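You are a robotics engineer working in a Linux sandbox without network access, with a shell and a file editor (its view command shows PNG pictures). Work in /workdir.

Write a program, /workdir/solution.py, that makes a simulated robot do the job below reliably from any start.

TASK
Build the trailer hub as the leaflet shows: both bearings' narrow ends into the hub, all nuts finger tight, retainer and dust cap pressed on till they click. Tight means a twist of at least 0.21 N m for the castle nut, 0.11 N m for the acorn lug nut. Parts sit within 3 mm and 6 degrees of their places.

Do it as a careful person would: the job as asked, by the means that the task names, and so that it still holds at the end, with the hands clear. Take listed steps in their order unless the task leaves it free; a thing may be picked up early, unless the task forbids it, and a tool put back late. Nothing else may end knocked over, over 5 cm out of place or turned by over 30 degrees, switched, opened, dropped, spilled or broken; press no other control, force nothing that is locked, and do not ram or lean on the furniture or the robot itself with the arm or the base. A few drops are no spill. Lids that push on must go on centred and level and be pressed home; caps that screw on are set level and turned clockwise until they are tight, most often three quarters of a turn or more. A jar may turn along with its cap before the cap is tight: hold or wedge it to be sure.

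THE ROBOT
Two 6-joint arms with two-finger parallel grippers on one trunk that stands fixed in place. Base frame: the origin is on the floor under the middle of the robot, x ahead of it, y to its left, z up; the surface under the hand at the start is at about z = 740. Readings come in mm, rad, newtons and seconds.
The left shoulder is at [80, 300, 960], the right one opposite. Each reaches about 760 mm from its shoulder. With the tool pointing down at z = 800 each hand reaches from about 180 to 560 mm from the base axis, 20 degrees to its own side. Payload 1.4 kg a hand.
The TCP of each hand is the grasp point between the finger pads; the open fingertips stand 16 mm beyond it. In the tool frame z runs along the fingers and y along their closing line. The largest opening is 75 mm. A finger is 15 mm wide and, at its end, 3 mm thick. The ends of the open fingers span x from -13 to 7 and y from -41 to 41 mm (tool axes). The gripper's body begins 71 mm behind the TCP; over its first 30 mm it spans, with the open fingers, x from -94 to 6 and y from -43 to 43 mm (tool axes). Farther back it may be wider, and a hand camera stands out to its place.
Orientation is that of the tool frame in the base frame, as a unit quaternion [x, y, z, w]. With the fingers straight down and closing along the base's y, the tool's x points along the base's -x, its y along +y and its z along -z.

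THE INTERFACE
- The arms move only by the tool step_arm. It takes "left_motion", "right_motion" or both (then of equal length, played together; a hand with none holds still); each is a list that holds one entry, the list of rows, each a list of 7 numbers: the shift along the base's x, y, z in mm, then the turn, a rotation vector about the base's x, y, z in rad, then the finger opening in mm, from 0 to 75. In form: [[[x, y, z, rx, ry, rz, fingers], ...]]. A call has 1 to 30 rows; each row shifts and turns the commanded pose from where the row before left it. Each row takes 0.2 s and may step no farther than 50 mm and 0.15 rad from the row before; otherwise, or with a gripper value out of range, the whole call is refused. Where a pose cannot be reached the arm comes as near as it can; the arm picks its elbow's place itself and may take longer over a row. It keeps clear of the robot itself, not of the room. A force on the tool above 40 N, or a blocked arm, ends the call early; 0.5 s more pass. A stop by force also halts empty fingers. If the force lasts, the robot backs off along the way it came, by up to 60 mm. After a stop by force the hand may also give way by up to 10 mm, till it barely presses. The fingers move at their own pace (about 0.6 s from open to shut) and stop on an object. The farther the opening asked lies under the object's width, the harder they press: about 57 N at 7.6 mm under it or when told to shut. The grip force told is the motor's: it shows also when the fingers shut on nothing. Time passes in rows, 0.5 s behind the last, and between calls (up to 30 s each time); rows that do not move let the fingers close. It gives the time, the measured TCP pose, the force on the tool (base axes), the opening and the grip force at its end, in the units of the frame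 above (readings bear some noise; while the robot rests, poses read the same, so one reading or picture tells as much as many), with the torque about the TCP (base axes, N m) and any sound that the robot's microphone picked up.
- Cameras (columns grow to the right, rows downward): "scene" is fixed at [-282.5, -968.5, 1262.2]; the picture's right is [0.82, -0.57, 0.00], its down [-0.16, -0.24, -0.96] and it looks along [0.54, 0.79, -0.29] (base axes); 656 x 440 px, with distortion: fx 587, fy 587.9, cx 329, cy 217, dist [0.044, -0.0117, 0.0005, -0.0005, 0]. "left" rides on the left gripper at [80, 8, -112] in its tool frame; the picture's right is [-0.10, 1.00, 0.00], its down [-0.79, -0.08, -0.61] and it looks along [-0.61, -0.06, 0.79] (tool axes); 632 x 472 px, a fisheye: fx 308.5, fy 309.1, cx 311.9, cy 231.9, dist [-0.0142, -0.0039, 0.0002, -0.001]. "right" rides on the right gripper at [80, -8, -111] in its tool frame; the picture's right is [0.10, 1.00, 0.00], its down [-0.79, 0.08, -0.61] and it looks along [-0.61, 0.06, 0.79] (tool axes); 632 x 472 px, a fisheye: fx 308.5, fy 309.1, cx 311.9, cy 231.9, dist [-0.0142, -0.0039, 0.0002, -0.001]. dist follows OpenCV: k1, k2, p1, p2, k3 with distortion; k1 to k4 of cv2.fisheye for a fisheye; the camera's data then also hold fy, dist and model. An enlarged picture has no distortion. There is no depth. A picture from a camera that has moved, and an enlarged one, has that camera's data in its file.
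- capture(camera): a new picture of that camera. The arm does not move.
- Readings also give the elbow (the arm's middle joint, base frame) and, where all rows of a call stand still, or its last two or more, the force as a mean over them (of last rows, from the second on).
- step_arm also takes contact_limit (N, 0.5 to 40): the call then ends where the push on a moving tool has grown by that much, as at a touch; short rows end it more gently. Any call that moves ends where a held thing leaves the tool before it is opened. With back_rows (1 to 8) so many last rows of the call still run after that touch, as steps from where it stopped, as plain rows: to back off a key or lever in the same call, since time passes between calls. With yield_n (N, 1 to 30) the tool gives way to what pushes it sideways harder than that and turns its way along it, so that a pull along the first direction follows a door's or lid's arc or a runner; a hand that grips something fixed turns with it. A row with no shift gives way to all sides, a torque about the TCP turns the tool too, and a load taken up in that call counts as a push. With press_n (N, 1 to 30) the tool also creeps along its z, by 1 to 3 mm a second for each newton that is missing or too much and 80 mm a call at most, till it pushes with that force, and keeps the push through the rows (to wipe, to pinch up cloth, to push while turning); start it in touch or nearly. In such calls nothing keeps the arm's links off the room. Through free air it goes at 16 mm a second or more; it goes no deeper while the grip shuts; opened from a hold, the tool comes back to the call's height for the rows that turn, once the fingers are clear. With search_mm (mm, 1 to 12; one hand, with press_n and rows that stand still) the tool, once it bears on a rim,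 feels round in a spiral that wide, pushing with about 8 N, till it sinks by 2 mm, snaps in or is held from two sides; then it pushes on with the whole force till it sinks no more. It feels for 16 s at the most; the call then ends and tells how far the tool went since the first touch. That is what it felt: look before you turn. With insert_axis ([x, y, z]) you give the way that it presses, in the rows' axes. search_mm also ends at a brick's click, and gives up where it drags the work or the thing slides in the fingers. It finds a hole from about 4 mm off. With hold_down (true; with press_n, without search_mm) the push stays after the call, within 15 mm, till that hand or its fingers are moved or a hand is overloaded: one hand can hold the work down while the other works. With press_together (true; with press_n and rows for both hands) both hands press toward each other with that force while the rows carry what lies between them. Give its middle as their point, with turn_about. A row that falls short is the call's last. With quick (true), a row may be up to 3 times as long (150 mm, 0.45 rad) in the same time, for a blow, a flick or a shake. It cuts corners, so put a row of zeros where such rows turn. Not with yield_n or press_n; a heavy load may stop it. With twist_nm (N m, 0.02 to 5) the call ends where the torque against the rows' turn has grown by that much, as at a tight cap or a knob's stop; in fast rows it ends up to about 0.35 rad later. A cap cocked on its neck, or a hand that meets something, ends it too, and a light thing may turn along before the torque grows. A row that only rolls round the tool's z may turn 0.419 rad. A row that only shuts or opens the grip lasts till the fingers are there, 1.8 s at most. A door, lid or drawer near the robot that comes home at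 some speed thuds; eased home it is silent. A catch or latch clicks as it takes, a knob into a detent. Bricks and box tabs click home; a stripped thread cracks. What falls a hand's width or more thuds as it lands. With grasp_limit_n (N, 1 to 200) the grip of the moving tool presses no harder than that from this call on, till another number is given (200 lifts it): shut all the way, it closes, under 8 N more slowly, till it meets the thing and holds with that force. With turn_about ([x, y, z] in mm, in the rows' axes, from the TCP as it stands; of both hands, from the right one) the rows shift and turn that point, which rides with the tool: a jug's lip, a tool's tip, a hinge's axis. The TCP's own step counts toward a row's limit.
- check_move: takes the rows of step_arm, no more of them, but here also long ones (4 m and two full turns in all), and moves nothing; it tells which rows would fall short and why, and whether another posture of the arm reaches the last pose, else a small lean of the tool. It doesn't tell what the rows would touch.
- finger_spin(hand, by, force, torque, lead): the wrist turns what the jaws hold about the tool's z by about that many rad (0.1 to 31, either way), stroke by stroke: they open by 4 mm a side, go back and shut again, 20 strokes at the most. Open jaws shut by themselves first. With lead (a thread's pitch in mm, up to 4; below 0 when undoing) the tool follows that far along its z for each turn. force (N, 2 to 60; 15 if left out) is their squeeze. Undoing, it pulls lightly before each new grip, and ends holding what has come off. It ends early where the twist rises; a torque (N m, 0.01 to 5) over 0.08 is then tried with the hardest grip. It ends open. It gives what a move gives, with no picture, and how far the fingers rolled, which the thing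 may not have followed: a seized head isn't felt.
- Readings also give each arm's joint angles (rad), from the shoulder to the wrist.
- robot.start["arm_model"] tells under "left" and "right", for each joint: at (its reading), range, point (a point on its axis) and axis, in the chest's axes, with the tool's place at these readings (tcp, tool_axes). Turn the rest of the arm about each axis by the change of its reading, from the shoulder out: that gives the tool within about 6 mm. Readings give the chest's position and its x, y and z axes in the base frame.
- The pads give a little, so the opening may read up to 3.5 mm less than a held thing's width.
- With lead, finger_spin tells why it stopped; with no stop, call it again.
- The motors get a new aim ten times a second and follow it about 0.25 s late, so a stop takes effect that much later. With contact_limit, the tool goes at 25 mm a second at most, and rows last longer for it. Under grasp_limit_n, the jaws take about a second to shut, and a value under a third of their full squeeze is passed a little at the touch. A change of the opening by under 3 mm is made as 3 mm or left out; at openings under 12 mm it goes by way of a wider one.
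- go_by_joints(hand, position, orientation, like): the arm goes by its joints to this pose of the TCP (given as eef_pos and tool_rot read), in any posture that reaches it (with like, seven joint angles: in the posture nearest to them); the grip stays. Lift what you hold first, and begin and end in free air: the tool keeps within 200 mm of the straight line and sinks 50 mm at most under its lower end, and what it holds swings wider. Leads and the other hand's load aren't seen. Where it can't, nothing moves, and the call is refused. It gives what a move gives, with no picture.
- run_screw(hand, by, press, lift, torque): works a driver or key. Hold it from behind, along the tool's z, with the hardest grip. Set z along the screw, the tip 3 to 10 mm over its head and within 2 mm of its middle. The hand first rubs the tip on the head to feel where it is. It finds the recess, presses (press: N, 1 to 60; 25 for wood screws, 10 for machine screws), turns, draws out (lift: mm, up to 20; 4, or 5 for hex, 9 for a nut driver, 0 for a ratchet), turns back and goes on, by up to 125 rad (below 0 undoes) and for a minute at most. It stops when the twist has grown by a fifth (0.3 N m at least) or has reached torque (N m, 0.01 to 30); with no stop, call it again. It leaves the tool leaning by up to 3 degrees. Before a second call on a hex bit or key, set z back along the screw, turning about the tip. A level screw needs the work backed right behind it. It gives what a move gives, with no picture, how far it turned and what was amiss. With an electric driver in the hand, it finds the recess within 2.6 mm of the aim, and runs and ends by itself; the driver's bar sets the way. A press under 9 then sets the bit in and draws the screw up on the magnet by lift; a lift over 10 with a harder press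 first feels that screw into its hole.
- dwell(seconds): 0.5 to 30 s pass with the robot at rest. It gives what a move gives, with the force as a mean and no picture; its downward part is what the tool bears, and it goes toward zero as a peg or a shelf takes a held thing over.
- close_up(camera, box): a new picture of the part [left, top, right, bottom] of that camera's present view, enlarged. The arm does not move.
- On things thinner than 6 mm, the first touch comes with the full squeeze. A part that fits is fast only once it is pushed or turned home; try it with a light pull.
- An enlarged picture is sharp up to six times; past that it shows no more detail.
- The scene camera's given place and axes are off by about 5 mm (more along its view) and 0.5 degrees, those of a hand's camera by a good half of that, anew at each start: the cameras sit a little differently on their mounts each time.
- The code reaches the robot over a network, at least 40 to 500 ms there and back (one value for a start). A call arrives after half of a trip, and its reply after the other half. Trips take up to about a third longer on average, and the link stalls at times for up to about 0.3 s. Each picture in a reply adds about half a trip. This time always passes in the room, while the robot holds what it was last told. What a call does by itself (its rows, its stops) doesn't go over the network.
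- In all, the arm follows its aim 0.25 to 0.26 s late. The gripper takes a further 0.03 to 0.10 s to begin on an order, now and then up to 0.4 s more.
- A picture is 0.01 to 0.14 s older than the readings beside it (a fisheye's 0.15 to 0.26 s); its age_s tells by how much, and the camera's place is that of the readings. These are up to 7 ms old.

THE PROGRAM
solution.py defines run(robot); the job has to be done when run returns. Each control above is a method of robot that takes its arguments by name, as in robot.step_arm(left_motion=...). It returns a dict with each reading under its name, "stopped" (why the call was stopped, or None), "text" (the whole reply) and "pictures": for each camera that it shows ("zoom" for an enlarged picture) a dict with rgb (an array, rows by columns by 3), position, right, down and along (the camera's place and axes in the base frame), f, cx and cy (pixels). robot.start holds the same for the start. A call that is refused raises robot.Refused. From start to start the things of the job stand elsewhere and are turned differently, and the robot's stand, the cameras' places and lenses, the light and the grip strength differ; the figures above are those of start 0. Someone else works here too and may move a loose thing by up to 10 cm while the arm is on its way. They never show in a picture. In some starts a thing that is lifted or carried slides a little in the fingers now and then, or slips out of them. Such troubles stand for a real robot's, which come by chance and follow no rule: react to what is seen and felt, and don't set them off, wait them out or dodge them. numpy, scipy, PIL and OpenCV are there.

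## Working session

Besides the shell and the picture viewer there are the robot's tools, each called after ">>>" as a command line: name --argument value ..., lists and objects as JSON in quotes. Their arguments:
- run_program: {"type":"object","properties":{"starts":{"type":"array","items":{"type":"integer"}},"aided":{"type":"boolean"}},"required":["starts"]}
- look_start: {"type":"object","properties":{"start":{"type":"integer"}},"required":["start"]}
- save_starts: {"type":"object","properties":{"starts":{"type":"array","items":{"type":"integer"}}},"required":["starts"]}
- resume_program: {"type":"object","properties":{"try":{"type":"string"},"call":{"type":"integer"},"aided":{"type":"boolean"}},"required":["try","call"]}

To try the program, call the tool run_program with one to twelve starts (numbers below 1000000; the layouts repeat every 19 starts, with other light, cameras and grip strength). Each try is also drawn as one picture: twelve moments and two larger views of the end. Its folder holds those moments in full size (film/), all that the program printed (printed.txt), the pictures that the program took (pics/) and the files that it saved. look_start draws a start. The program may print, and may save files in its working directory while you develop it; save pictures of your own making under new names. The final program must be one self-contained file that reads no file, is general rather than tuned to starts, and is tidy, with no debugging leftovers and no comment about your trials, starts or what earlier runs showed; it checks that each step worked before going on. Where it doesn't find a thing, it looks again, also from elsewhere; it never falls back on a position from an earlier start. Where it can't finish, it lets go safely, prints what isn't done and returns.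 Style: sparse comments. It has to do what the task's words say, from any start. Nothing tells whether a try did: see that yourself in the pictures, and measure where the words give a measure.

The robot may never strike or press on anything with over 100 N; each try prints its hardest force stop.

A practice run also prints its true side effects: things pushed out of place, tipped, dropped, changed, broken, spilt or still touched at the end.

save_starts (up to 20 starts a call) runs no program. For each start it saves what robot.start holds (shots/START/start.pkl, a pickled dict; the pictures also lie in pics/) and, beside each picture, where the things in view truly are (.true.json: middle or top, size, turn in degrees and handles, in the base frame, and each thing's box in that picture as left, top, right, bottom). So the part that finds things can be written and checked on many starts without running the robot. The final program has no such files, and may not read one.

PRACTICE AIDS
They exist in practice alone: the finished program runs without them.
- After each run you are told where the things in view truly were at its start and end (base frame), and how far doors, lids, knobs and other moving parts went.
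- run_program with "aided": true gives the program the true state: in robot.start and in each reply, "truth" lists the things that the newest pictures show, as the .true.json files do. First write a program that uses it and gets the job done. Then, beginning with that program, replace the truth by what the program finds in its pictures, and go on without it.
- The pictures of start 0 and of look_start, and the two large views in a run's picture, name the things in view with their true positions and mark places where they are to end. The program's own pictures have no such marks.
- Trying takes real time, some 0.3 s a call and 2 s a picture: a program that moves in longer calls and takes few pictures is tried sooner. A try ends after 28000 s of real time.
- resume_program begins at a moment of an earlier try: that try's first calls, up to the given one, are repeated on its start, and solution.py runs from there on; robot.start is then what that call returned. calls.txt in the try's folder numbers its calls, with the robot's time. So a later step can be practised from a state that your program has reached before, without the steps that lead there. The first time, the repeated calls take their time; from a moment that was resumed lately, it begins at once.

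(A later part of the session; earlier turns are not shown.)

```bash
cd /workdir; cat src/7_skills.py
```

```text
# ---------------------------------------------------------------- taking and setting down

LEANS = np.r_[-175:180:10, -90, 0, 90, 180] * DEGREE
Grasp = collections.namedtuple("Grasp", "cost tool gape")


class Missing(Trouble):
    """A thing is not where it was believed to be."""

    def __init__(self, thing):
        super().__init__("cannot find the " + thing.kind.name)
        self.thing = thing


class Blocked(Trouble):
    """No hand can get at a thing."""


def endwise(hold):
    return abs(hold.axis[1]) > 0.7


def lean_of(hold):
    """How far the tool leans from the axis of what it holds, in whole steps of five degrees."""
    return 180 if endwise(hold) else 5 * round(math.atan2(-hold.axis[0], -hold.axis[2]) / DEGREE / 5)


def from_above(lean):
    return abs(lean) < 140


def cheapest(grasps):
    best = min(grasps, key=lambda grasp: grasp.cost, default=None)
    if best is None:
        raise Trouble("no free grasp")
    return best


def obscured(point, eyes, solids):
    rays = np.linspace(point, eyes, 16)[2:].reshape(-1, 3)
    return bool(solids) and gaps(np.c_[rays, np.zeros(len(rays))], solids) < 5


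def lowest_tip(hand, tool):
    return (tool @ gripper_balls(hand.side, hand.opening)[:6, :3])[:, 2].min()


def comfort(postures):
    return 0.4 * abs(postures[0][5]) + 4 * max(0, 0.35 - ease(postures).min()) + 2 * (postures[:, 2].min() < STEADY_ELBOW)


class Handling(Survey):
    @staticmethod
    def pinches(thing, suits):
        """The ways to pinch a thing with the jaws square to it, as (cost, tool axes, point, width)."""
        kind, axis = thing.kind, thing.pose.axis
        lying, level = abs(axis[2]) < 0.6, kind.posed(thing.centre, axis).R
        frame, step = (thing.pose.R, 60) if kind.sides == 6 and not lying else (level, 20)
        width = 2 * kind.radius if lying and kind.sides == 6 else kind.width
        places = (20, 14, 25) if kind is lug and lying else (kind.pinch,)
        for lean, spin in itertools.product(LEANS, range(0, 360, step)):
            if suits(round(lean / DEGREE)):
                R = frame @ tool_axes(spin * DEGREE, lean)
                if R[2, 2] < -0.55 and abs(R[2, 1]) < (0.4 if lying else 0.65):
                    for place in places:
                        yield 2 * abs(R[2, 1]) * (1 + 2 * lying) + 0.6 * (place != places[0]), R, thing.pose @ (place * Z), width
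        if kind is lug and lying and suits(180):
            for lean, spin in itertools.product(np.arange(-50, 51, 10) * DEGREE, (-np.pi / 2, np.pi / 2)):
                yield 3, level @ about(1, -np.pi / 2) @ tool_axes(spin, lean), thing.centre, kind.height

    def flat(self, thing):
        """Whether a thing is so thin and low that the fingertips have to touch down beside it."""
        return thing.kind is washer and thing.pose.axis[2] > 0.6 and thing.pose.p[2] < self.ground(thing.centre, False) + 4

    def grasps(self, hand, thing, suits=lambda lean: True):
        """The free grasps of a thing; the fingers open less wide and go less deep where there is little room."""
        flat = self.flat(thing)
        floor, found = self.ground(thing.centre, False) + (0.3 if flat else 1.8), []
        ways = [(cost, Pose(point - R @ PINCH, R), width) for cost, R, point, width in self.pinches(thing, suits)]
        ways = [way for way in ways for q in [np.array([hand.inverse(way[1].shifted(h * Z)) for h in (0, 45)])]
                if ease(q).min() > 0.04 and q[:, 2].min() > STEADY_ELBOW - 0.05 * self.setbacks]
        screens = [s for t in self.tall(thing.centre, thing) for s in t.solids() if s[8] > thing.centre[2] + 12]
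        for extra, play, back in ((0, 14, 0), (1, 8, 0), (2.5, 6, 0 if flat else 2.5)):
            left = []
            for width in {way[2] for way in ways}:
                gape, group = min(75.0, width + play), [way for way in ways if way[2] == width]
                tips = gripper_balls(hand.side, gape)[:12]
                tools = [tool.shifted(-back * tool.axis) for _, tool, _ in group]
                tools = [tool.shifted(-np.clip((floor - ((tool @ tips[:, :3])[:, 2] - tips[:, 3]).min()) / -tool.axis[2], 0, 8 - back)
                                      * (tool.axis if abs(tool.R[2, 1]) > 0.2 else Z * tool.axis[2])) for tool in tools]
                postures = np.array([[hand.inverse(tool.shifted(h * Z)) for h in (0, 10, 25, 45)] for tool in tools])
                rooms = self.room(hand, postures.reshape(-1, 6), gape, [thing], laden=False).reshape(-1, 4)
                for way, tool, q, room in zip(group, tools, postures, rooms):
                    if room[0] > 0.2 and room[1:].min() > 1.2:
                        cost = way[0] + extra + comfort(q) + 0.25 * max(0, 9 - room[1:].min())
                        cost += 5 * obscured(thing.centre, tool @ hand.mount.p + np.outer([18, 45], Z), screens)
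                        found.append(Grasp(cost + self.random.uniform(0, self.setbacks), tool, gape))
                    elif room.min() > -8:
                        left.append(way)
            ways = left
        return found

    def see(self, hand, thing, reach):
        """The pose of a thing that lies within reach mm of its believed place."""
        kind = thing.kind
        picture = hand.look((thing.centre, kind.span + reach + 10))
        ray = unit(thing.centre - picture.pose.p)
        poses, tilt = kind.spins(thing.pose), angle(thing.pose.axis, Z)
        if abs(thing.pose.axis[2]) < 0.6:
            poses += [thing.pose.turned(about(2, a), thing.centre) for a in (-0.2, 0.2, *(np.pi,) * (reach > 8))]
        elif 0.07 < tilt < 1:
            poses += kind.spins(thing.pose.turned(swing(thing.pose.axis, Z), thing.centre))
        guesses = [pose.shifted(ray * depth) for pose in poses for depth in ((0, -8, 8) if reach > 8 else (0,))]
        near = [t for t in self.tall(thing.centre, thing) if thing.pose.p[2] < TABLE + 50 or t.kind is cap]
        others = self.screens(hand) + self.spindle(thing.centre) + [(t.kind.shape, t.pose) for t in near]
        pose, score = locate(picture, kind, guesses, reach, (4, 0.06), others, tries=5 if reach > 8 else 3)
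        log('  see', kind.name, pose and (pose.p - thing.pose.p, round(angle(pose.axis, Z) / DEGREE, 1)), score)  #dev
        if score < 0.4:
            raise Missing(thing)
        return kind.nearest(pose, thing.pose)

    def on_spindle(self, point):
        return np.linalg.norm((point - self.stand.pose.p)[:2]) < 22

    def spindle(self, point):
        return [(STAND[4:5], self.stand.pose)] if self.on_spindle(point) else []

    def feel(self, hand, picture):
        """Measure anew how the held thing sits in the fingers."""
        kind = hand.held.kind
        if kind is seal and hand.width < 45:
            kind = Kind(kind.name, [Squashed(SEAL[0], (0.99, hand.width / 50, 1))], 25, kind.height)
            hand.hold = self.squared(hand.hold)
        others, guess, pinch = self.screens(hand)[:1] + self.spindle(hand.part.p), hand.part, hand.pose @ PINCH

        def fit(guesses, reach):
            pose, score = locate(picture, kind, guesses, reach, (3, 0.08), others)
            centred = pose and abs((hand.pose.R[:, 1] @ pose.R)[:2] @ (pose.inv @ pinch)[:2]) < 3.5
            return pose, score if centred else 0.0

        pose, score = fit(kind.spins(guess) if kind is hub else [guess], 5)
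        if score < 0.5:
            tipped = fit([guess.turned(turn(hand.pose.R[:, 1] * a), pinch) for a in np.arange(-0.6, 0.7, 0.15)], 12)
            pose, score = tipped if tipped[1] > max(score + 0.06, 0.38) else (pose, score)
        if score < 0.3:
            raise Trouble("cannot make out the " + kind.name)
        hold = hand.pose.inv @ kind.nearest(pose, guess)
        log('  feel', kind.name, hold.p - hand.hold.p, rotvec(swing(hand.hold.axis, hold.axis)) / DEGREE, score, 'w', hand.width)  #dev
        hand.hold = hold

    @staticmethod
    def grasped(hand, kind):
        if kind is seal:
            return hand.reply[hand.name + "_gripper_force"] > 0.8
        return 0.8 * kind.width - 2 < hand.width < 2 * max(kind.radius, kind.middle) + 2

    def take(self, hand, thing, choices):
        """Pick a thing up by the best of the grasps that choices(thing) offers."""
        kind = thing.kind
        self.make_way(hand)
        grasp = cheapest(choices(thing))
        for _ in range(3):
            hand.opening = grasp.gape
            self.travel(hand, grasp.tool.shifted(45 * Z))
            self.take_bearings(hand, thing, self.see(hand, thing, 24))
            before = grasp.tool
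            grasp = cheapest(g._replace(cost=g.cost + 3 * angle(g.tool.R[:, 0], before.R[:, 0])) for g in choices(thing))
            if np.linalg.norm(rotvec(grasp.tool.R @ before.R.T)) < 0.4:
                break
        else:
            raise Trouble("no steady grasp")
        tool, hand.opening = grasp.tool, grasp.gape
        hold = tool.inv @ thing.pose
        hand.line(tool.shifted(np.clip(thing.centre[2] + kind.rise(thing.pose.axis) + 5 - lowest_tip(hand, tool), 14, 25) * Z))
        seen = self.see(hand, thing, 7)
        if angle(seen.axis, thing.pose.axis) < 4 * DEGREE and abs(seen.axis[2]) > 0.6:
            seen = seen.turned(swing(seen.axis, thing.pose.axis), seen @ (kind.middle * Z))
        tool = seen @ hold.inv
        self.close_in(hand, tool, self.ground(thing.centre, False))
        if self.flat(thing):
            self.touch_down(hand, PINCH, 4)
        log('  gripping, miss', hand.pose.inv @ tool.p)  #dev
        hand.grip(34 if kind is seal else 0, 30 if kind is cap else 200)
        hand.held, hand.hold = thing, hand.pose.inv @ seen
        self.withdraw(hand)
        log('  lifted', kind.name, 'w', hand.width, hand.reply[hand.name + '_gripper_force'])  #dev
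        if not self.grasped(hand, kind):
            raise Trouble("missed the " + kind.name)
        self.feel(hand, hand.look((hand.part @ (kind.middle * Z), kind.span + 18)))

    @staticmethod
    def close_in(hand, tool, floor):
        """Bring the open fingers to a pose, trimming it while their tips are still clear of the floor."""
        hover = tool.shifted(-np.clip(floor + 5.5 - lowest_tip(hand, tool), 0, 4) * hand.drift(PINCH)[:3])
        for attempt in range(3):
            hand.line(hover.shifted((1 + attempt) * Z), step=6)
            hand.settle(hover, weights=(0.7, 0.7, 0.55), rounds=3)
            depth = (hand.pose @ PINCH - tool @ PINCH)[2] - 0.6
            if depth > 0.9:
                hand.dip(depth, PINCH, 0.5)
            miss = tool.inv @ (hand.pose @ PINCH) - PINCH
            log('  close in', depth, miss)  #dev
            if (abs(miss) < np.array([2.4, 2.6, 1.9]) + attempt / 2).all():
                break
        hand.relax()
        if (abs(tool.inv @ (hand.pose @ PINCH) - PINCH) > (5, 5, 4)).any():
            raise Trouble("something is in the fingers' way")

    def withdraw(self, hand, rise=40):
        """Go straight up, and on till the fingers and what they hold are clear of the spindle."""
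        low = hand.part.p if hand.held else hand.pose @ (16 * Z)
        if self.on_spindle(low):
            rise = max(rise, TABLE + 164 - low[2])
        rise = max(np.arange(rise, 0, -5), key=lambda h: ease(hand.inverse(hand.pose.shifted(h * Z))) > -0.08)
        hand.line(hand.pose.shifted(rise * Z), step=12)

    def take_bearings(self, hand, thing, seen):
        """Make the hand's reckoning agree with the known place of a thing that it sees from near by."""
        kind, centre = thing.kind, seen @ (thing.kind.middle * Z)
        known = thing.centre.copy()
        if np.linalg.norm(centre[:2] - known[:2]) > 16:
            known[:2] = centre[:2]
        hand.register(centre, known)
        for level in (Z, -Z):
            if angle(seen.axis, level) < 4 * DEGREE:
                seen = seen.turned(swing(seen.axis, level), centre)
        thing.pose = seen.shifted(known - centre)

    @staticmethod
    def touch_down(hand, point, most, step=4.0):
        """Go down gently till something bears."""
        for _ in range(int(most / step) + 1):
            height = (hand.pose @ point)[2]
            hand.dip(step, point, 1.0)
            if height - (hand.pose @ point)[2] < 0.4 * step:
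                break
        hand.relax()

    def let_go(self, hand, rise=45, play=9):
        thing, hand.held = hand.held, None
        thing.pose = hand.pose @ hand.hold
        hand.grip(max(hand.width, thing.kind.width) + play)
        self.withdraw(hand, rise)

    def on_mat(self, points):
        cells = cell_of(np.array(points)).round().astype(int)
        return self.mat[tuple(np.clip(cells, 0, np.array(self.mat.shape) - 1).T)].all()

    def free_spots(self, thing):
        """Places with nothing near, on the bare table or the bare board."""
        spots = np.array([(x, y, self.ground(np.array([x, y, 0]))) for x in range(270, 560, 22) for y in range(-160, 520, 22)])
        solids = [s for s in self.solids(self.left, [thing]) if s[7] < TABLE + 130]
        reach, free = thing.kind.span + 20, []
        for spot in spots[np.linalg.norm(spots[:, :2] - self.stand.pose.p[:2], axis=1) > 125 + thing.kind.span]:
            ring = [(x, y, 0) for x, y in polygon(reach - 8, 8)] + spot
            higher = [s for s in solids if s[8] > spot[2] + 1]
            clear = min(gaps(np.array([[[*spot[:2], min(s[8], spot[2] + 60), 0]]]), [s])[0] for s in higher)
            if clear > reach and self.on_mat(ring) and all(self.ground(p) == spot[2] for p in ring):
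                free.append((spot, clear))
        return free

    def setting(self, hand, hold, rest):
        """The best (cost, tool pose) to set a held thing down as rest lies, turned about its axis at will."""
        kind, best = rest.kind, None
        lying, hold = abs(rest.pose.axis[2]) < 0.6, self.squared(hold)
        for spin in range(0, 360, 180 if lying and not endwise(hold) else 30):
            tool = kind.posed(rest.centre, rest.pose.axis, spin * DEGREE) @ hold.inv
            postures = np.array([hand.inverse(tool.shifted(h * Z)) for h in (2, 40)])
            cost = comfort(postures) + endwise(hold) * 2 * angle(tool.axis, -Z)
            if tool.R[2, 2] < -0.55 and ease(postures).min() > 0.05 and (not best or cost < best[0]):
                gape = 10 + (kind.height if endwise(hold) else kind.width)
                low, high = self.room(hand, postures, gape, [rest], laden=False)
                cost += max(0, -1 - low)
                if low > -8 and high > 10 and (not best or cost < best[0]):
                    best = cost, tool
        return best

    @staticmethod
    def squared(hold):
        """The same hold with the thing's y as near as can be to the closing line."""
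        line = X if endwise(hold) else Y
        across = unit(line - hold.axis * (hold.axis @ line))
        return Pose(hold.p, np.c_[np.cross(across, hold.axis), across, hold.axis])

    def handiness(self, thing):
        """How ill a thing lies for the left hand to take it from above; naught is best."""
        leans = [abs(lean_of(grasp.tool.inv @ thing.pose)) for grasp in self.grasps(self.left, thing, from_above)]
        return min(leans) / 20 if leans else 9 + np.linalg.norm(thing.centre - self.stand.centre) / 100

    @contextlib.contextmanager
    def supposing(self, thing, instead):
        things, self.things = self.things, [instead if t is thing else t for t in self.things]
        try:
            yield
        finally:
            self.things = things

    def rests(self, thing, worth):
        """Free places for a thing, with ways for it to lie there, in the order of their worth."""
        kind, up, rests = thing.kind, thing.pose.axis[2], []
        spots = sorted(self.free_spots(thing), key=lambda free: self.random.uniform(0, 60) - min(free[1], 70)
                       + 0.4 * abs(np.linalg.norm(free[0][:2] - shoulder(1)[:2]) - 390)
                       + 0.25 * np.linalg.norm(free[0] - thing.centre))
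        for k, (spot, _) in enumerate(spots[:24]):
            toward = bearing_of(shoulder(1) - spot) + (0, 1.3, 0, -1.3, 0, np.pi)[k % 6] + self.random.uniform(-0.6, 0.6)
            level = np.array([math.cos(toward), math.sin(toward), 0])
            for axis in [Z] if up > 0.6 and kind is not lug else [Z, level] if up > -0.6 or kind is lug else [level, -Z]:
                rest = Thing(kind, kind.posed(spot + kind.rise(axis) * Z, axis, np.pi / 6))
                with self.supposing(thing, rest):
                    rests.append((worth(rest) + len(rests) / 30, rest))
        return sorted(rests, key=lambda rest: rest[0])

    def best_setting(self, hand, hold, rests):
        fits = ((value, self.setting(hand, hold, rest)) for value, rest in rests)
        found = list(itertools.islice(((value + fit[0], fit[1]) for value, fit in fits if fit), 3))
        return min(found, key=lambda fit: fit[0]) if found else None

    def restage(self, thing, worth):
        """Move a thing, with either hand, to a free place and a way of lying that worth(thing) rates best."""
        rests = self.rests(thing, worth)

        def choices(hand):
            settings, options = {}, []
            for grasp in self.grasps(hand, thing):
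                hold = grasp.tool.inv @ thing.pose
                way = lean_of(hold), round(hold.axis[1])
                if way not in settings:
                    settings[way] = self.best_setting(hand, hold, rests)
                if settings[way]:
                    options.append(grasp._replace(cost=grasp.cost + settings[way][0] + angle(grasp.tool.axis, -Z)))
            return options

        plans = [(cheapest(options).cost, hand) for hand in self.hands for options in [choices(hand)] if options]
        if not plans:
            raise Blocked("cannot get at the " + thing.kind.name)
        hand = min(plans, key=lambda plan: plan[0])[1]
        log('restage', thing.kind.name, thing.centre, [(round(float(c), 1), h.name) for c, h in plans], 'rests', np.array([r[0] for r in rests[:6]]))  #dev
        self.take(hand, thing, lambda _: choices(hand))
        self.put(hand, rests)

    def shoves(self, thing, way):
        """The (cost, hand, tool poses) with which the shut fingertips can push a thing some way."""
        floor, back = self.ground(thing.centre), -(thing.kind.span + 18) * unit(way)
        for hand, lean, aside, roll in itertools.product(self.hands, (0, 25, 40, 48, 53), (0, -0.3, 0.3), np.arange(-4, 5) * 0.45):
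            R = tool_axes(bearing_of(thing.centre - shoulder(hand.side)) + aside, lean * DEGREE) @ about(2, roll)
            tool = Pose(thing.centre - R @ PINCH, R)
            tool = tool.shifted(tool.axis * (floor + 4.5 - (tool @ gripper_balls(hand.side, 0)[:6, :3])[:, 2].min()) / tool.axis[2])
            poses = [tool.shifted(d) for d in (back + 35 * Z, back, 0 * way, 0.8 * way, 0.7 * way + 35 * Z)]
            postures = np.array([hand.inverse(pose) for pose in poses])
            if tool.axis @ unit(way) > -0.3 and ease(postures).min() > 0.04:
                if min(*self.room(hand, postures[:2], 0), *self.room(hand, postures[2:], 0, [thing])) > 1.5:
                    yield comfort(postures) + max(0, np.linalg.norm(thing.centre + way - shoulder(hand.side)) - 630) / 10, hand, poses

    def nudge(self, thing):
        """Push a thing that cannot be gripped to where it can, and look for it anew."""
        floor, plans = self.ground(thing.centre), []
        walls = [s for s in self.solids(self.left, [thing]) if s[7] < floor + 60 and s[8] > floor + 1]
        for way in np.c_[polygon(60, 24), np.zeros(24)]:
            path = np.linspace(thing.centre, thing.centre + way, 5)[1:]
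            if gaps(np.c_[path, np.zeros(4)], walls) > 0.9 * thing.kind.radius and self.on_mat(path):
                grasps = 0
                for spin in range(3):
                    moved = Thing(thing.kind, thing.pose.turned(about(2, spin), thing.centre).shifted(way))
                    with self.supposing(thing, moved):
                        grasps += sum(min(len(self.grasps(hand, moved)), 10) for hand in self.hands)
                plans += [(cost - grasps / 4 + self.random.uniform(0, 1 + self.setbacks), hand, poses, path[-1])
                          for cost, hand, poses in self.shoves(thing, way) if grasps]
        if not plans:
            raise Blocked("cannot get at the " + thing.kind.name)
        _, hand, poses, end = min(plans, key=lambda plan: plan[0])
        log('nudge', thing.kind.name, thing.centre, end, hand.name, poses[0].R[2], len(plans))  #dev
        self.make_way(hand)
        hand.opening = 0.0
        self.travel(hand, poses[0])
        self.take_bearings(hand, thing, self.see(hand, thing, 24))
        self.things.remove(thing)
        for pose in poses[1:]:
            hand.line(pose, step=8)
        self.survey(first=[end])

    def put(self, hand, rests):
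        thing, plan = hand.held, self.best_setting(hand, hand.hold, rests)
        if not plan:
            raise Trouble("nowhere to put the " + thing.kind.name)
        tool = plan[1]
        self.travel(hand, tool.shifted(35 * Z))
        hand.line(tool.shifted(8 * Z), step=10)
        self.touch_down(hand, hand.hold.p, 24)
        self.let_go(hand)
        seen = self.see(hand, thing, 12)
        centre = seen @ (thing.kind.middle * Z)
        thing.pose = seen.shifted((self.ground(centre) + thing.kind.rise(seen.axis) - centre[2]) * Z)
        log('  put', thing.kind.name, thing.centre, thing.pose.axis)  #dev
```

```bash
cd /workdir; cat src/8_fit.py
```

```text
# ---------------------------------------------------------------- putting the parts on

class Step:
    """How a part goes on, in heights of its lower face: where it meets a rim, is let go and ends."""

    def __init__(self, kind, mouth, low, seat, lean=12, over=164.0, twist=0.0, pitch=0.0, turns=0.0, stud=None):
        self.kind, self.mouth, self.low, self.seat = kind, mouth, low, seat
        self.lean, self.over, self.twist, self.pitch, self.stud = lean, over, twist, pitch, stud
        self.thing, self.free, self.turned = None, 2 * np.pi * turns, 0.0


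def leaflet():
    return [Step(seal, 67.8, 58.5, 57.4, lean=-15), Step(inner, 130.9, 80, 67.8), Step(hub, None, 59, 57.5, over=167),
            Step(outer, 130.9, 125.8, 117.7), Step(washer, 149.3, 139, 132.2),
            Step(castle, 149.3, 141, 135, twist=0.38, pitch=1.5, turns=3.3),
            Step(retainer, 151.3, 142, 138.3, over=168), Step(cap, 132.5, 129.7, 128.5, over=168),
            *(Step(lug, 128, 119, 109.6, over=150, twist=0.25, pitch=1.27, turns=5.6, stud=stud) for stud in (1, 3, 0, 2, 4))]


GAP = 3.0
SIXTH = np.pi / 3
HEADINGS = np.arange(36) * 10 * DEGREE
Wrench = collections.namedtuple("Wrench", "hold gape first span")


def runs(free):
    """For each of a ring of places, how many free ones follow it downward and upward."""
    twice = np.r_[free, free].astype(int)
    count = lambda row: int(np.cumprod(row[1:len(free)]).sum())
    return [(count(twice[i + len(free)::-1]), count(twice[i:])) for i in range(len(free))]


def eased(arc):
    """The angles of a brisk turn that starts and ends softly."""
    rows = np.arange(int(abs(arc) / 0.28) + 3)
    pace = np.minimum(rows, rows[::-1]).clip(None, 2) + 1
    return arc * np.cumsum(pace) / pace.sum()


class Assembly(Handling):
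    def base(self, step, hub_pose=None):
        """The pose, at the table's level, of the axis that a step's part goes on."""
        if step.kind is not lug and hub_pose is None:
            return self.stand.pose
        offset = STUDS[step.stud] * [1, 1, 0] if step.kind is lug else np.zeros(3)
        return (hub_pose or self.hub.pose) @ Pose(offset - 57.5 * Z)

    def sight(self, hand, step, picture):
        """The step's axis as a picture shows it."""
        others = self.screens(hand) + [(t.kind.shape, t.pose) for t in self.mounted if t is not self.hub]
        if not self.hub:
            ray = unit(self.stand.centre - picture.pose.p)
            pose, score = locate(picture, stand, [self.stand.pose.shifted(ray * d) for d in (0, -6, 6)], 8, (8, 0.04), others)
            log('  stand', pose and pose @ (130 * Z) - self.stand.pose @ (130 * Z))  #dev
            if score < 0.3:
                raise Trouble("cannot make out the stand")
            self.sightings.append((hand, hand.read, self.stand, hand.pose.inv @ pose))
            return pose
        others = [(STAND[4:5], self.stand.pose)] + others[:2 if hand.held else 1] + [
            (t.kind.shape, t.pose) for t in self.mounted if t.kind in (castle, retainer, cap, lug)]
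        ray = unit(self.hub.centre - picture.pose.p)
        pose, score = locate(picture, hub, [self.hub.pose.shifted(ray * d) for d in (0, -5, 5)], 8, (6, 0.04), others)
        if score < 0.65:
            pose, score = locate(picture, hub, hub.spins(self.hub.pose), 12, (6, 0.04), others, tries=4)
        if score < 0.4:
            raise Trouble("cannot make out the hub")
        pose = hub.nearest(pose, self.hub.pose)
        spun = about(2, bearing_of(pose.R[:, 0]) - bearing_of(self.hub.pose.R[:, 0]))
        log('  hub', pose @ (90 * Z) - self.hub.pose @ (90 * Z), 'tilt', angle(pose.axis, Z) / DEGREE, 'spun', rotvec(spun)[2] / DEGREE, score)  #dev
        for thing in self.mounted:
            if thing.kind in (hub, lug):
                thing.pose = thing.pose.turned(spun, self.stand.pose.p)
        return self.base(step, pose)

    def view_of_work(self, hand, step):
        spots = [(self.hub.pose @ (55 * Z), 85) if self.hub else (self.stand.pose @ ((step.mouth or 70) * 0.6 * Z), 100)]
        if hand.held:
            spots.append((hand.part @ (step.kind.middle * Z), step.kind.span + 10))
        return hand.look(*spots)

    def headings(self, hand, step, hold, heights, opening, margin=0.8):
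        """The postures, at some heights, that hold a part on its axis at each heading, and which of them are free."""
        base, hold = Pose(self.base(step).p), self.squared(hold)
        tools = [[base @ Pose(h * Z, about(2, heading)) @ hold.inv for h in heights] for heading in HEADINGS]
        postures = np.array([[hand.inverse(tool) for tool in column] for column in tools])
        free = ease(postures).min(1) > 0.04
        if free.any():
            rooms = self.room(hand, postures[free].reshape(-1, 6), opening, laden=False)
            free[free] = rooms.reshape(-1, len(heights)).min(1) > margin
        return postures, free

    def behind_cap(self, point, eye):
        return any(CAP[0].hides(t.pose.inv @ [point], t.pose.inv @ eye)[0] for t in self.mounted if t.kind is cap)

    def approach(self, hand, step, hold, margin=0.8):
        """The best (cost, tool pose) from which to bring a part down, held so."""
        heights = step.over, (step.over + step.low) / 2, step.low
        postures, free = self.headings(hand, step, hold, heights, step.kind.width + 6, margin)
        options = []
        for q, ok, (down, up) in zip(postures, free, runs(free)):
            eye = hand.forward(q[-1]) @ hand.mount.p
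            if ok and not (step.kind is lug and self.behind_cap(self.base(step) @ (129 * Z), eye)):
                tool, cost = hand.forward(q[0]), comfort(q) + 0.3 * max(0, 3 - min(down, up))
                if step.kind is hub:
                    # A stud that points away from the shoulder would be hard to reach.
                    cost += 0.6 * math.cos(5 * (bearing_of((tool @ hold).R[:, 0]) - bearing_of(tool.p - shoulder(hand.side))))
                options.append((cost, tool))
        return min(options, key=lambda option: option[0]) if options else None

    def mountable(self, step, most):
        """A function that lists, for a thing, the left hand's grasps with which it can go on."""
        @functools.lru_cache(None)
        def cost_of(lean):
            if not -50 <= lean <= most or (step.kind is hub and not 0 <= lean <= 25):
                return None
            R = tool_axes(0, lean * DEGREE)
            found = self.approach(self.left, step, Pose(max(step.kind.pinch, 7) * Z - R @ PINCH, R).inv)
            return found and found[0] + abs(lean - step.lean) / 16

        return lambda thing: [grasp._replace(cost=grasp.cost + cost_of(lean_of(grasp.tool.inv @ thing.pose)))
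                              for grasp in self.grasps(self.left, thing, lambda lean: cost_of(lean) is not None)]

    def align(self, hand, step, height, aside=0.0, tolerance=0.9):
        """Bring the held part level and on its axis, as far over a height as the shoulder will then lower it."""
        for attempt in range(5):
            picture = self.view_of_work(hand, step)
            self.feel(hand, picture)
            part, target = hand.part, self.sight(hand, step, picture)
            place = target @ (height * Z) - GAP * hand.drift(hand.hold.p)[:3] + aside * unit(hand.pose.R[:, 0] * [1, 1, 0])
            miss, tilt = part.p - place, angle(part.axis, target.axis)
            log('  align', miss, tilt / DEGREE); import devtools; devtools.compare(hand, step, target)  #dev
            if np.linalg.norm(miss[:2]) < tolerance + 0.15 * attempt and abs(miss[2]) < 2 and tilt < 1.8 * DEGREE:
                break
            if step.kind is seal and height > step.mouth and hand.width > 45:
                break  # It has sprung round on the spindle, and would fall if drawn off again.
            goal = Pose(place, swing(part.axis, target.axis) @ part.R) @ hand.hold.inv
            if np.linalg.norm(miss) > 3 or tilt > 2 * DEGREE:
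                hand.line(goal, step=10)
            hand.settle(goal, hand.hold.p, rounds=3)
        return target

    @staticmethod
    def height(hand, target):
        return (target.inv @ hand.part.p)[2]

    def wriggle(self, hand, wobble):
        """Turn the held part to and fro and round a small spiral, bearing on it lightly, so that it finds its way."""
        start, pivot = hand.pose, hand.part.p
        phases = np.linspace(0, 1, 17)[1:]
        for extent in (0.4, 0.25, 0.12, 0.0):
            poses = [start.turned(about(2, -extent * math.sin(2 * np.pi * t)), pivot)
                     .shifted(wobble * math.sin(np.pi * t) * np.array([math.cos(12 * t), math.sin(12 * t), 0])) for t in phases]
            postures = np.array([hand.inverse(pose) for pose in poses])
            rooms = self.room(hand, np.vstack([hand.q, postures]), hand.width, laden=False)
            if ease(postures).min() > -0.02 and rooms.min() > min(rooms[0], 3) - wobble - 0.5:
                break
        hand.follow(postures, rest=1, force=-4 * Z)

    def sink(self, hand, target, height, stride):
        """Lower the held part along its axis toward a height; tells how high it is then."""
        catches = 0
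        for _ in range(40):
            before = self.height(hand, target)
            depth = min(stride, before - height + 1.5)
            if before < height + 0.5 or catches > 2:
                break
            if stride < 5:
                hand.dip(depth, hand.hold.p)
            else:
                hand.line(Pose(target @ ((before - depth) * Z), hand.part.R) @ hand.hold.inv, step=6, rest=1)
            log('  sink', target.inv @ hand.part.p, hand.force)  #dev
            if before - self.height(hand, target) < 0.4 * depth:
                catches += 1
                self.wriggle(hand, 1.2 * catches)
                log('  wriggled', target.inv @ hand.part.p, hand.force)  #dev
        reached = self.height(hand, target)
        hand.relax()
        return reached

    def enter(self, hand, step):
        """Feed the held part in past its rim; where it will not go, try a little to either side."""
        depth = min(6.0, step.mouth - step.low)
        for aside in (0, -1.6, 1.6, -3, 3):
            target = self.align(hand, step, step.mouth, aside)
            hand.dip(self.height(hand, target) - step.mouth + 1, hand.hold.p)
            self.sink(hand, target, step.mouth - depth, 3.5)
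            picture = self.view_of_work(hand, step)
            self.feel(hand, picture)
            target = self.sight(hand, step, picture)
            height = self.height_seen(hand.part, step.kind, target, picture)
            log('  entered', target.inv @ hand.part.p, 'height', height, 'tilt', angle(hand.part.axis, target.axis) / DEGREE); import devtools; devtools.compare(hand, step, target)  #dev
            if height < step.mouth - 0.6 * depth and angle(hand.part.axis, target.axis) < 8 * DEGREE:
                return target
            hand.line(hand.pose.shifted((step.mouth + GAP + 1 - min(height, step.mouth)) * Z), step=4)
        raise Trouble("the " + step.kind.name + " will not go on")

    @staticmethod
    def height_seen(pose, kind, target, picture, size=0.3):
        """The height of a part on an axis, by its line of sight more than by its apparent size."""
        centre, ray = target.inv @ (pose @ (kind.middle * Z)), unit(pose.p - picture.pose.p) @ target.R
        slide = -(centre[:2] @ ray[:2]) / (ray[:2] @ ray[:2] + size)
        return centre[2] + slide * ray[2] - kind.middle

    def bring_on(self, step):
        hand = self.left
        plan = self.approach(hand, step, hand.hold) or self.approach(hand, step, hand.hold, -1.5)
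        if not plan:
            raise Trouble("held badly")
        self.travel(hand, plan[1])
        if step.kind is hub:
            self.feel(hand, hand.look((hand.part @ (50 * Z), 90)))
            target = self.stand.pose
            goal = Pose(target @ (155 * Z), swing(hand.part.axis, Z) @ hand.part.R) @ hand.hold.inv
            hand.line(goal, step=8)
            hand.settle(goal, hand.hold.p, rounds=3)
        else:
            top = 151.5 if step.kind is cap else 149.3
            if step.kind is not lug and step.mouth < top - 5:
                target = self.align(hand, step, top + 3, tolerance=2.2)
                if self.sink(hand, target, step.mouth + GAP + 3, 16) > step.mouth + GAP + 8:
                    raise Trouble("caught on the spindle")
            target = self.enter(hand, step)
        if step.low < (step.mouth or 200) - 7:
            height = self.sink(hand, target, step.low, 14 if step.kind in (hub, inner) else 3.5)
            if height > step.low + (3 if step.twist else 4.5) and step.kind in (hub, seal, castle):
                raise Trouble("caught on the spindle")

    def wrench(self, step):
        """The hold on a nut with which the hand can turn it farthest, and the heading to start from."""
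        best = None
        for play, lean in itertools.product((15, 10), np.arange(-10, 41, 5)):
            R, gape = tool_axes(0, lean * DEGREE), step.kind.width + play
            hold = Pose((24 if step.kind is lug else 10.5) * Z - R @ PINCH, R).inv
            postures, free = self.headings(self.left, step, hold, (step.seat, step.seat + 7), gape)
            for usable, penalty in ((free & (postures[:, :, 2].min(1) > STEADY_ELBOW), 0), (free, 4)):
                for i, (down, _) in enumerate(runs(usable)):
                    worth = min(down, 19) + play / 2 - abs(lean - 10) / 8 - comfort(postures[i]) - comfort(postures[i - down])
                    worth -= penalty + 8 * (down < 7)
                    if usable[i] and down >= 4 and (not best or worth > best[0]):
                        best = worth, Wrench(hold, gape, HEADINGS[i], min(down, 19) * 10 * DEGREE)
        if not best:
            raise Trouble("no room to turn the " + step.kind.name)
        log('  wrench', lean_of(best[1].hold), best[1].gape, best[1].first / DEGREE, best[1].span / DEGREE)  #dev
        return best[1]

    @staticmethod
    def twist(hand, step, angles, **options):
        """Turn the fingers clockwise about a nut's axis, down its thread; tells whether they were stopped."""
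        start, pivot = hand.pose, hand.part.p
        postures = [hand.inverse(start.turned(about(2, -a), pivot).shifted(-a * step.pitch / 2 / np.pi * Z)) for a in angles]
        step.turned += angles[-1]
        try:
            hand.follow(postures, force=-1.5 * Z, **options)
        except Trouble as trouble:
            if not re.search("torque|left the tool|short", str(trouble)):
                raise
            return True
        return False

    def stroke(self, hand, step, arc):
        """Turn a nut on with a light grip, briskly while it has thread to spare; tells whether it may have come tight."""
        brisk = min(arc, step.free - step.turned)
        # Ending between two flats, the jaws stand wider if the nut has stayed behind.
        pieces = [min(brisk, (brisk - 0.26) // SIXTH * SIXTH + SIXTH - 0.26)] if brisk > 0.6 else []
        if brisk < arc or not pieces:
            pieces += [0.42] * max(int((arc - sum(pieces)) / 0.42), not pieces)
        hand.opening = step.kind.width - 5.5
        for k, piece in enumerate(pieces):
            pivot, before = hand.part.p, hand.part  #dev
            angles = eased(piece) if piece > 0.45 else [piece / 2, piece]
            stopped = self.twist(hand, step, angles, wait=0 if k else 2, rest=1, quick=True)
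            log('  stroke', piece / DEGREE, (-rotvec(hand.part.R @ before.R.T)[2] / DEGREE + 30) % 360 - 30, stopped, 'w', hand.width, 'drift', hand.part.p - pivot, hand.torque(hand.part.p)[2], 'count', step.turned / DEGREE); import devtools; devtools.tell(hand, step.kind.name, above=830)  #dev
            if stopped or abs(hand.width - step.kind.width + 0.7) > 0.9 or hand.torque(hand.part.p)[2] > 0.17:
                return True
        return False

    def tighten(self, hand, step):
        """Turn a nut on, little by little, with the full grip; tells whether it withstands the step's twist."""
        hand.grip(step.kind.width - 9)
        start, pivot, narrowest = hand.pose, hand.part.p, hand.width
        for arc in (0.12, 0.24, 0.36, 0.48):
            turned = -rotvec(hand.pose.R @ start.R.T)[2]
            self.twist(hand, step, [arc - turned], rest=3)
            torque, narrowest = hand.torque(pivot)[2], min(narrowest, hand.width)
            log('  tighten', arc, -rotvec(hand.pose.R @ start.R.T)[2], 'w', hand.width, 'torque', torque, hand.force); import devtools; devtools.tell(hand, step.kind.name, above=830)  #dev
            if not self.grasped(hand, step.kind) or (turned > 0.05 and torque < 0.13):
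                break
            if torque > step.twist or (torque > 0.17 and hand.width > narrowest + 1):
                return True
        return False

    def start_thread(self, step):
        """Give a nut that has just been put on as much of a turn as there is room for."""
        hand = self.left
        hand.hold, step.turned = self.squared(hand.hold), 0.0
        free = self.headings(hand, step, hand.hold, (step.low,), step.kind.width + 8)[1]
        room = runs(free)[round(bearing_of(hand.part.R[:, 0]) / DEGREE / 10) % 36][0]
        if room > 2 and abs(lean_of(hand.hold)) < 30:
            self.twist(hand, step, np.arange(1, min(room - 2, 12) + 1) * 8 * DEGREE, rest=1, twist_nm=0.2)

    def regrip(self, nut, wrench, near, look):
        """Bring the open fingers round a nut's flats, as far back as they may go; tells by how much they fall short."""
        hand, slack = self.left, max(0.1, SIXTH - wrench.span + 0.2)
        hand.opening = wrench.gape
        if hand.adrift:
            hand.grip(wrench.gape)
            hand.anchor()

        def goal(short):
            return Pose(nut.pose.p, about(2, wrench.first - max(-0.1, short))) @ wrench.hold.inv

        short = (wrench.first - bearing_of(nut.pose.R[:, 0]) + slack) % SIXTH - slack
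        if near:
            back = (wrench.first - bearing_of((hand.pose @ wrench.hold).R[:, 0]) + 0.5) % (2 * np.pi) - 0.5 - max(-0.1, short)
            hand.follow([hand.inverse(goal(short).turned(about(2, a - back), nut.pose.p)) for a in eased(back)],
                        wait=2, quick=True)
        else:
            self.travel(hand, max((goal(short).shifted(h * Z) for h in (20, 13, 6)), key=lambda pose: ease(hand.inverse(pose)) > 0))
        for attempt in range(5):
            if look:
                seen = self.see(hand, nut, 8)
                nut.pose = Pose(seen.p, about(2, bearing_of(seen.R[:, 0])))
                short += wrapped(6 * (wrench.first - bearing_of(seen.R[:, 0]) - short)) / 6
                short += SIXTH * (short < -slack - 0.1) - SIXTH * (short > wrench.span - 0.1)
            miss = (hand.pose @ wrench.hold).inv @ goal(short) @ wrench.hold
            turned, room = abs(bearing_of(miss.R[:, 0])), 2.8 + attempt / 2
            log('  regrip', miss.p, bearing_of(miss.R[:, 0]) / DEGREE, 'look' * bool(look), 'short', short / DEGREE)  #dev
            if (abs(miss.p + 0.3 * Z) < (room, min(room, (wrench.gape - nut.kind.width) / 2 - 1.5), room - 0.5)).all() and turned < 0.15:
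                hand.hold = hand.pose.inv @ Pose(nut.pose.p, (hand.pose @ wrench.hold).R)
                return max(-0.1, short)
            look = np.linalg.norm(miss.p) > 8 or turned > 0.3
            if look or turned > 0.12:
                hand.line(goal(short), step=8)
            hand.settle(goal(short), weights=(0.6, 0.6, 0.6), rounds=2)
        raise Trouble("cannot get a grip on the " + nut.kind.name)

    def screw(self, step, nut):
        """Run a nut down, stroke by stroke, till it withstands the step's twist."""
        hand, wrench = self.left, self.wrench(step)
        stiff = False
        for count in range(60):
            short, before = self.regrip(nut, wrench, count > 0, stiff or count % 3 == 0), step.turned
            if stiff and self.tighten(hand, step):
                hand.grip(wrench.gape)
                return self.withdraw(hand, 30)
            stiff = hand.torque(nut.pose.p)[2] > 0.17 if stiff else self.stroke(hand, step, wrench.span - short)
            sunk = (step.turned - before) * step.pitch / 2 / np.pi
            nut.pose = Pose(nut.pose.p - sunk * Z, about(2, bearing_of(hand.part.R[:, 0])))
            if step.turned > step.free + 8 * np.pi:
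                break
        step.turned = step.free
        raise Trouble("the " + nut.kind.name + " does not come tight")

    def press_home(self, step):
        """Press on a part with the fingertips till it clicks."""
        hand, tip = self.left, np.array([2.0, 0, 16])
        top = step.seat + step.kind.height
        options = [self.approach(hand, Step(step.kind, None, top + 3, 0, over=top + 20), Pose(-R @ tip, R).inv)
                   for R in (tool_axes(0, lean * DEGREE) for lean in (0, 10, 20, 30))]
        if not any(options):
            raise Trouble("no room to press the " + step.kind.name)
        tool = min(((plan[0] + 0.5 * k, plan[1]) for k, plan in enumerate(options) if plan), key=lambda plan: plan[0])[1]
        hand.opening = 25.0 if step.kind is retainer else 13.0
        self.travel(hand, tool)
        target = self.sight(hand, step, self.view_of_work(hand, step))
        goal = Pose(target @ (top * Z) - 5 * hand.drift(tip)[:3] - tool.R @ tip, tool.R)
        hand.line(goal, step=8)
        hand.settle(goal, tip, rounds=3)
        self.touch_down(hand, tip, 10)
        with contextlib.suppress(Trouble):
            for force in itertools.takewhile(lambda _: not hand.clicked, (10, 18, 25, 31, 37, 43, 49)):
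                hand.push(force, tip)
                log('  push', force, target.inv @ (hand.pose @ tip), hand.force, hand.clicked)  #dev
        hand.relax()
        hand.line(hand.pose.shifted(25 * Z), step=10)
```

```bash
cd /workdir; cat src/9_run.py; cat dev/x18.py
```

```text
# ---------------------------------------------------------------- the job

MISHAPS = (Trouble, ArithmeticError, LookupError, ValueError, cv2.error)


class Job(Assembly):
    def __init__(self, robot):
        super().__init__(robot)
        self.steps = leaflet()

    def candidates(self, kind):
        """The loose things of a kind; for want of one bearing, the other is taken as lying upside down."""
        if kind in self.lacking() and (kind is not lug or all(t.kind is not lug for t in self.things)):
            self.survey()
        bearings = [t for t in self.things if t.kind in (inner, outer)]
        if kind in (inner, outer) and bearings and all(t.kind is not kind for t in bearings):
            bearings[-1].kind, bearings[-1].pose = kind, bearings[-1].pose @ Pose(kind.height * Z, about(0, np.pi))
        things = [t for t in self.things if t.kind is kind]
        if not things:
            raise Trouble("cannot find the " + kind.name)
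        return things

    def shift(self, things, worth):
        """Move the first of some things that can be got at, or else one that hems them in, or else push one."""
        def apart(other):
            return min(np.linalg.norm(other.centre - thing.centre) for thing in things) - other.kind.span

        for thing in things + [t for t in sorted(self.things, key=apart) if t not in things and apart(t) < 90]:
            with contextlib.suppress(Blocked):
                return self.restage(thing, worth if thing in things else self.handiness)
        for thing in things:
            with contextlib.suppress(Blocked):
                return self.nudge(thing)
        raise Blocked("cannot get at the " + things[0].kind.name)

    def clear_round_spindle(self):
        """Take away what would be hard to reach once the hub is on."""
        for _ in range(4):
            self.mounted += [Thing(hub, self.stand.pose @ Pose(57.5 * Z)), Thing(cap, self.stand.pose @ Pose(128.5 * Z))]
            near = [t for t in self.things if t.kind is not hub for apart in [np.linalg.norm((t.centre - self.stand.centre)[:2])]
                    if apart < 100 or (apart < 220 and all(len(self.grasps(hand, t, from_above)) < 6 for hand in self.hands))]
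            del self.mounted[-2:]
            for thing in near:
                with contextlib.suppress(Blocked):
                    if thing in self.things:
                        self.shift([thing], self.handiness)

    def fetch(self, step):
        """Get a step's part into the left hand, held so that it can go on."""
        direct, anyhow = self.mountable(step, 50 if step.kind is lug else 37), self.mountable(step, 50)

        def worth(thing):
            options = direct(thing)
            return cheapest(options).cost if options else 9 + self.handiness(thing)

        for moves in range(6):
            things = sorted(self.candidates(step.kind), key=lambda t: worth(t) + self.random.uniform(0, 3 * self.setbacks))
            for choices in (direct, anyhow)[:1 + (moves > 1 or self.setbacks > 0)]:
                if choices(things[0]):
                    return self.take(self.left, things[0], choices)
            self.shift(things, worth)
        raise Trouble("cannot get the " + step.kind.name + " ready")

    def spot(self, step, least):
        """The pose on its axis in which a step's part shows from here, if it does."""
        hand, kind = self.left, step.kind
        picture = hand.look((self.base(step) @ (110 * Z), 100 if kind is not lug else 130))
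        if kind is hub:
            target, others = self.stand.pose, self.screens(hand) + [(STAND[4:5], self.stand.pose)]
        else:
            try:
                target = self.sight(hand, step, picture)
            except Trouble:
                return None
            shift = target @ self.base(step).inv
            others = self.screens(hand) + [(STAND[4:5], shift @ self.stand.pose)] * (kind not in (cap, lug)) + [
                (t.kind.shape, shift @ t.pose) for t in self.mounted if t.kind is (cap if kind is lug else hub)]
        heights = np.arange(step.seat, (step.mouth or 100) + 6, 7)
        guesses = [pose for h in heights for pose in kind.spins(target @ Pose(h * Z))]
        pose, score = locate(picture, kind, guesses, 9, (4, 0.06), others, tries=5)
        if score < 0.55 and kind is not hub:
            guesses = [kind.posed(target @ ((h + kind.middle + 4) * Z), axis, spin) for h in heights[-3:]
                       for axis in axes_at((16, 32), 8) for spin in (0, np.pi / 6)[:1 + bool(kind.sides)]]
            cocked = locate(picture, kind, guesses, 9, (4, 0.1), others, tries=6)
            pose, score = cocked if cocked[1] > max(score + 0.1, 0.5) else (pose, score)
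        if score > least:
            seen, ray = target.inv @ pose, unit(pose.p - picture.pose.p) @ target.R
            height = seen.p[2] if kind is hub else self.height_seen(pose, kind, target, picture, 0.1)
            log('  inspect', kind.name, 'height', height, 'seat', step.seat, seen.p, 'tilt', angle(seen.axis, Z) / DEGREE, score)  #dev
            if angle(seen.axis, Z) > 8 * DEGREE:
                return self.base(step) @ seen
            if height > step.seat - 2.5 or kind is hub:
                return self.base(step) @ seen.shifted(ray * (height - seen.p[2]) / ray[2])

    def sits(self, step, pose, highest):
        """Whether a part lies level on its axis, below a height."""
        seen = self.base(step).inv @ pose
        return seen.p[2] < highest and angle(seen.axis, Z) < 8 * DEGREE and np.linalg.norm(seen.p[:2]) < (9 if step.kind is hub else 4)

    def inspect(self, step, highest, least=0.4):
        """The pose of a step's part, or None; what looks amiss from here is looked at from elsewhere too."""
        hand, poses = self.left, []
        for variant in range(4):
            steep = angle(hand.eye.p - self.base(step) @ (step.seat * Z), Z) < 22 * DEGREE
            if variant or steep or np.linalg.norm(hand.pose.p - self.base(step) @ (step.over * Z)) > 70:
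                self.face(hand, step, variant)
            poses += filter(None, [self.spot(step, least)])
            if len(poses) > 1 or (poses and self.sits(step, poses[0], highest)):
                break
        return poses[-1] if poses else None

    def face(self, hand, step, variant):
        """Bring the camera to where it has a step's place in clear view."""
        point = self.base(step) @ ((step.seat + 10) * Z)
        ahead = bearing_of(point - shoulder(hand.side)) + (0, -0.6, 0.6, 0)[variant]
        views = itertools.product(range(190, 320, 25), range(20, 56, 5), np.arange(-8, 9) * 0.25)
        for far, slant, aside in sorted(views, key=lambda v: v[0] / 8 + abs(v[1] - 40) + 20 * abs(v[2])):
            pose = self.viewpoint(hand, point, far, slant * DEGREE, ahead + aside)
            if self.usable(hand, pose) and not (step.kind is lug and self.behind_cap(point, pose @ hand.mount.p)):
                hand.opening = 75.0
                return self.travel(hand, pose)
        raise Trouble("no view of the " + step.kind.name)

    def judge(self, step, aim, highest):
        """Tell whether a part has come down to a height; if it is askew, or above another, it counts as loose again."""
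        pose = self.inspect(step, aim)
        thing, self.started = self.started, None
        if pose is None:
            raise Missing(thing)
        thing.pose = pose
        if not self.sits(step, pose, highest):
            self.things.append(thing)
            raise Trouble("the " + step.kind.name + " sits askew")
        self.started = thing
        return self.sits(step, pose, aim)

    def fit(self, step):
        """Take a step on from wherever it stands, and check it."""
        hand, kind, clicks = self.left, step.kind, step.kind in (retainer, cap)
        if not self.started:
            if kind is hub and not hand.held:
                self.clear_round_spindle()
                self.calibrate(hand)
            if not hand.held:
                self.fetch(step)
            hand.clicked &= not clicks
            self.bring_on(step)
            if step.twist:
                self.start_thread(step)
            self.started = hand.held
            self.things.remove(self.started)
            # The fingers that hold the outer bearing have little room in the hub's mouth.
            self.let_go(hand, 30, 2 if kind is outer else 9)
        thing, highest = self.started, step.low + 4 if step.twist or clicks else step.seat + 3.5
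        self.judge(step, highest, highest)
        if step.twist:
            self.screw(step, thing)
        if clicks and not hand.clicked:
            self.press_home(step)
        if (step.twist or clicks) and not self.judge(step, step.seat + 2.5, highest):
            hand.clicked &= not clicks
            raise Trouble("the " + kind.name + " is not home")
        if clicks and not hand.clicked and self.setbacks < 2:
            raise Trouble("the " + kind.name + " has not clicked")
        thing.pose = Pose(self.base(step) @ (step.seat * Z), about(2, bearing_of(thing.pose.R[:, 0])))
        self.mounted.append(thing)
        step.thing, self.started, self.hub = thing, None, thing if kind is hub else self.hub
        hand.clicked |= clicks

    def recover(self, step, trouble):
        """Get clear, and find out anew where things are."""
        lost = [(trouble.thing, trouble.thing.centre)] if isinstance(trouble, Missing) else []

        def check(hand):
            hand.call("dwell", seconds=0.5)
            if hand.held and not self.grasped(hand, hand.held.kind):
                lost.append((hand.held, hand.pose.p))
                hand.held = None

        for hand in self.hands:
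            if hand.held or hand.pose.p[2] < TABLE + 175:
                check(hand)
                if not hand.held and hand.opening < hand.width:
                    hand.grip(hand.width + 10)
                with contextlib.suppress(Trouble):
                    self.withdraw(hand, 30)
                check(hand)
        for hand in self.hands:
            if hand.held:
                keep = hand is self.left and hand.held.kind is step.kind and self.setbacks % 2 and "badly" not in str(trouble)
                try:
                    self.feel(hand, hand.look((hand.part @ (hand.held.kind.middle * Z), hand.held.kind.span + 25)))
                except Trouble:
                    keep = False
                if not keep:
                    self.set_down(hand)
        for thing, point in lost:
            self.things = [t for t in self.things if t is not thing]
            self.started = None if thing is self.started else self.started
            due, near = thing.kind is step.kind, np.linalg.norm((point - self.base(step).p)[:2]) < 45
            if due and near and self.setbacks % 3 and self.inspect(step, 200, 0.52):
                self.started = thing
                continue
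            self.survey(first=[point])
            if due and thing.kind in self.lacking() and self.inspect(step, 200, 0.45):
                self.started = thing

    def set_down(self, hand):
        hand.held.pose = hand.part
        self.put(hand, self.rests(hand.held, self.handiness))

    def persist(self, step):
        trouble = None
        for self.setbacks in range(12):
            try:
                if trouble:
                    self.recover(step, trouble)
                return self.fit(step)
            except MISHAPS as again:
                trouble = again
                import traceback; log('TROUBLE', step.kind.name, self.setbacks, repr(trouble), [f.name for f in traceback.extract_tb(again.__traceback__)][1:]); self.checkpoint('trouble')  #dev
        raise trouble

    def build(self):
        for hand in self.hands:
            hand.anchor()
            hand.line(hand.pose.shifted([0, 0, 950 - hand.pose.p[2]]))
        for last in (False, False, True):
            try:
                self.get_bearings()
                break
            except MISHAPS:
                import traceback; log('TROUBLE bearings', traceback.format_exc())  #dev
                if last:
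                    raise
        self.survey()
        self.checkpoint('surveyed')  #dev
        self.assemble()

    def undone(self):
        return [step for step in self.steps if not step.thing]

    def assemble(self):
        capping = next(step for step in self.steps if step.kind is cap)
        for _ in range(2 * len(self.steps)):
            if not self.undone():
                return
            log('STEP', len(self.mounted), self.undone()[0].kind.name)  #dev
            self.persist(self.undone()[0])
            if capping.thing and not self.left.clicked:
                self.started, capping.thing = capping.thing, None
                self.mounted.remove(self.started)
            self.checkpoint('step%d' % (len(self.mounted) - 1))  #dev

    def checkpoint(self, name):  #dev
        pass  #dev

    def leave(self):
        """Set down what is held and draw both hands back."""
        for hand in self.hands:
            with contextlib.suppress(*MISHAPS):
                if hand.held:
                    self.withdraw(hand)
                    self.set_down(hand)
        for hand in self.hands:
            with contextlib.suppress(*MISHAPS):
                self.make_way(hand)


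def run(robot):
    job = Job(robot)
    try:
        job.build()
    except MISHAPS as mishap:
        print("Stopped:", mishap)
    job.leave()
    if job.undone():
        print("Not fitted:", ", ".join(step.kind.name for step in job.undone()))
from aid import *
import devtools, traceback, time, os
class Abort(Exception): pass
def wall():
    open('tick','w').close(); return os.stat('tick').st_mtime
class Timed(Counter):
    def __getattr__(s,k):
        f=Counter.__getattr__(s,k)
        def g(**kw):
            if wall()-T0[0]>WALL*60: raise Abort('wall')
            return f(**kw)
        return g
class Dev(Job):
    troubles=0
    def checkpoint(self,name):
        if name=='trouble':
            self.troubles+=1; name='trouble%d'%self.troubles
        try: save(self,name)
        except Exception as e: log('nosave',repr(e))
        log('WALL',int(wall()-T0[0]))
        if self.troubles>=LIMIT or len(self.mounted)>=UPTO: raise Abort(name)
LIMIT,UPTO,WALL,T0=9,99,150,[0]
def run(robot):
    T0[0]=wall(); job=Dev(Timed(robot))
    try:
        try: job.build(); print('DONE troubles',job.troubles,'cpu',int(time.process_time()))
        except MISHAPS as t: print('Stopped',t,len(job.mounted)); log(traceback.format_exc())
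        job.leave()
    except Exception as e:
        log(traceback.format_exc()); print('END',repr(e),len(job.mounted),'troubles',job.troubles,'min',int((wall()-T0[0])/60))
```

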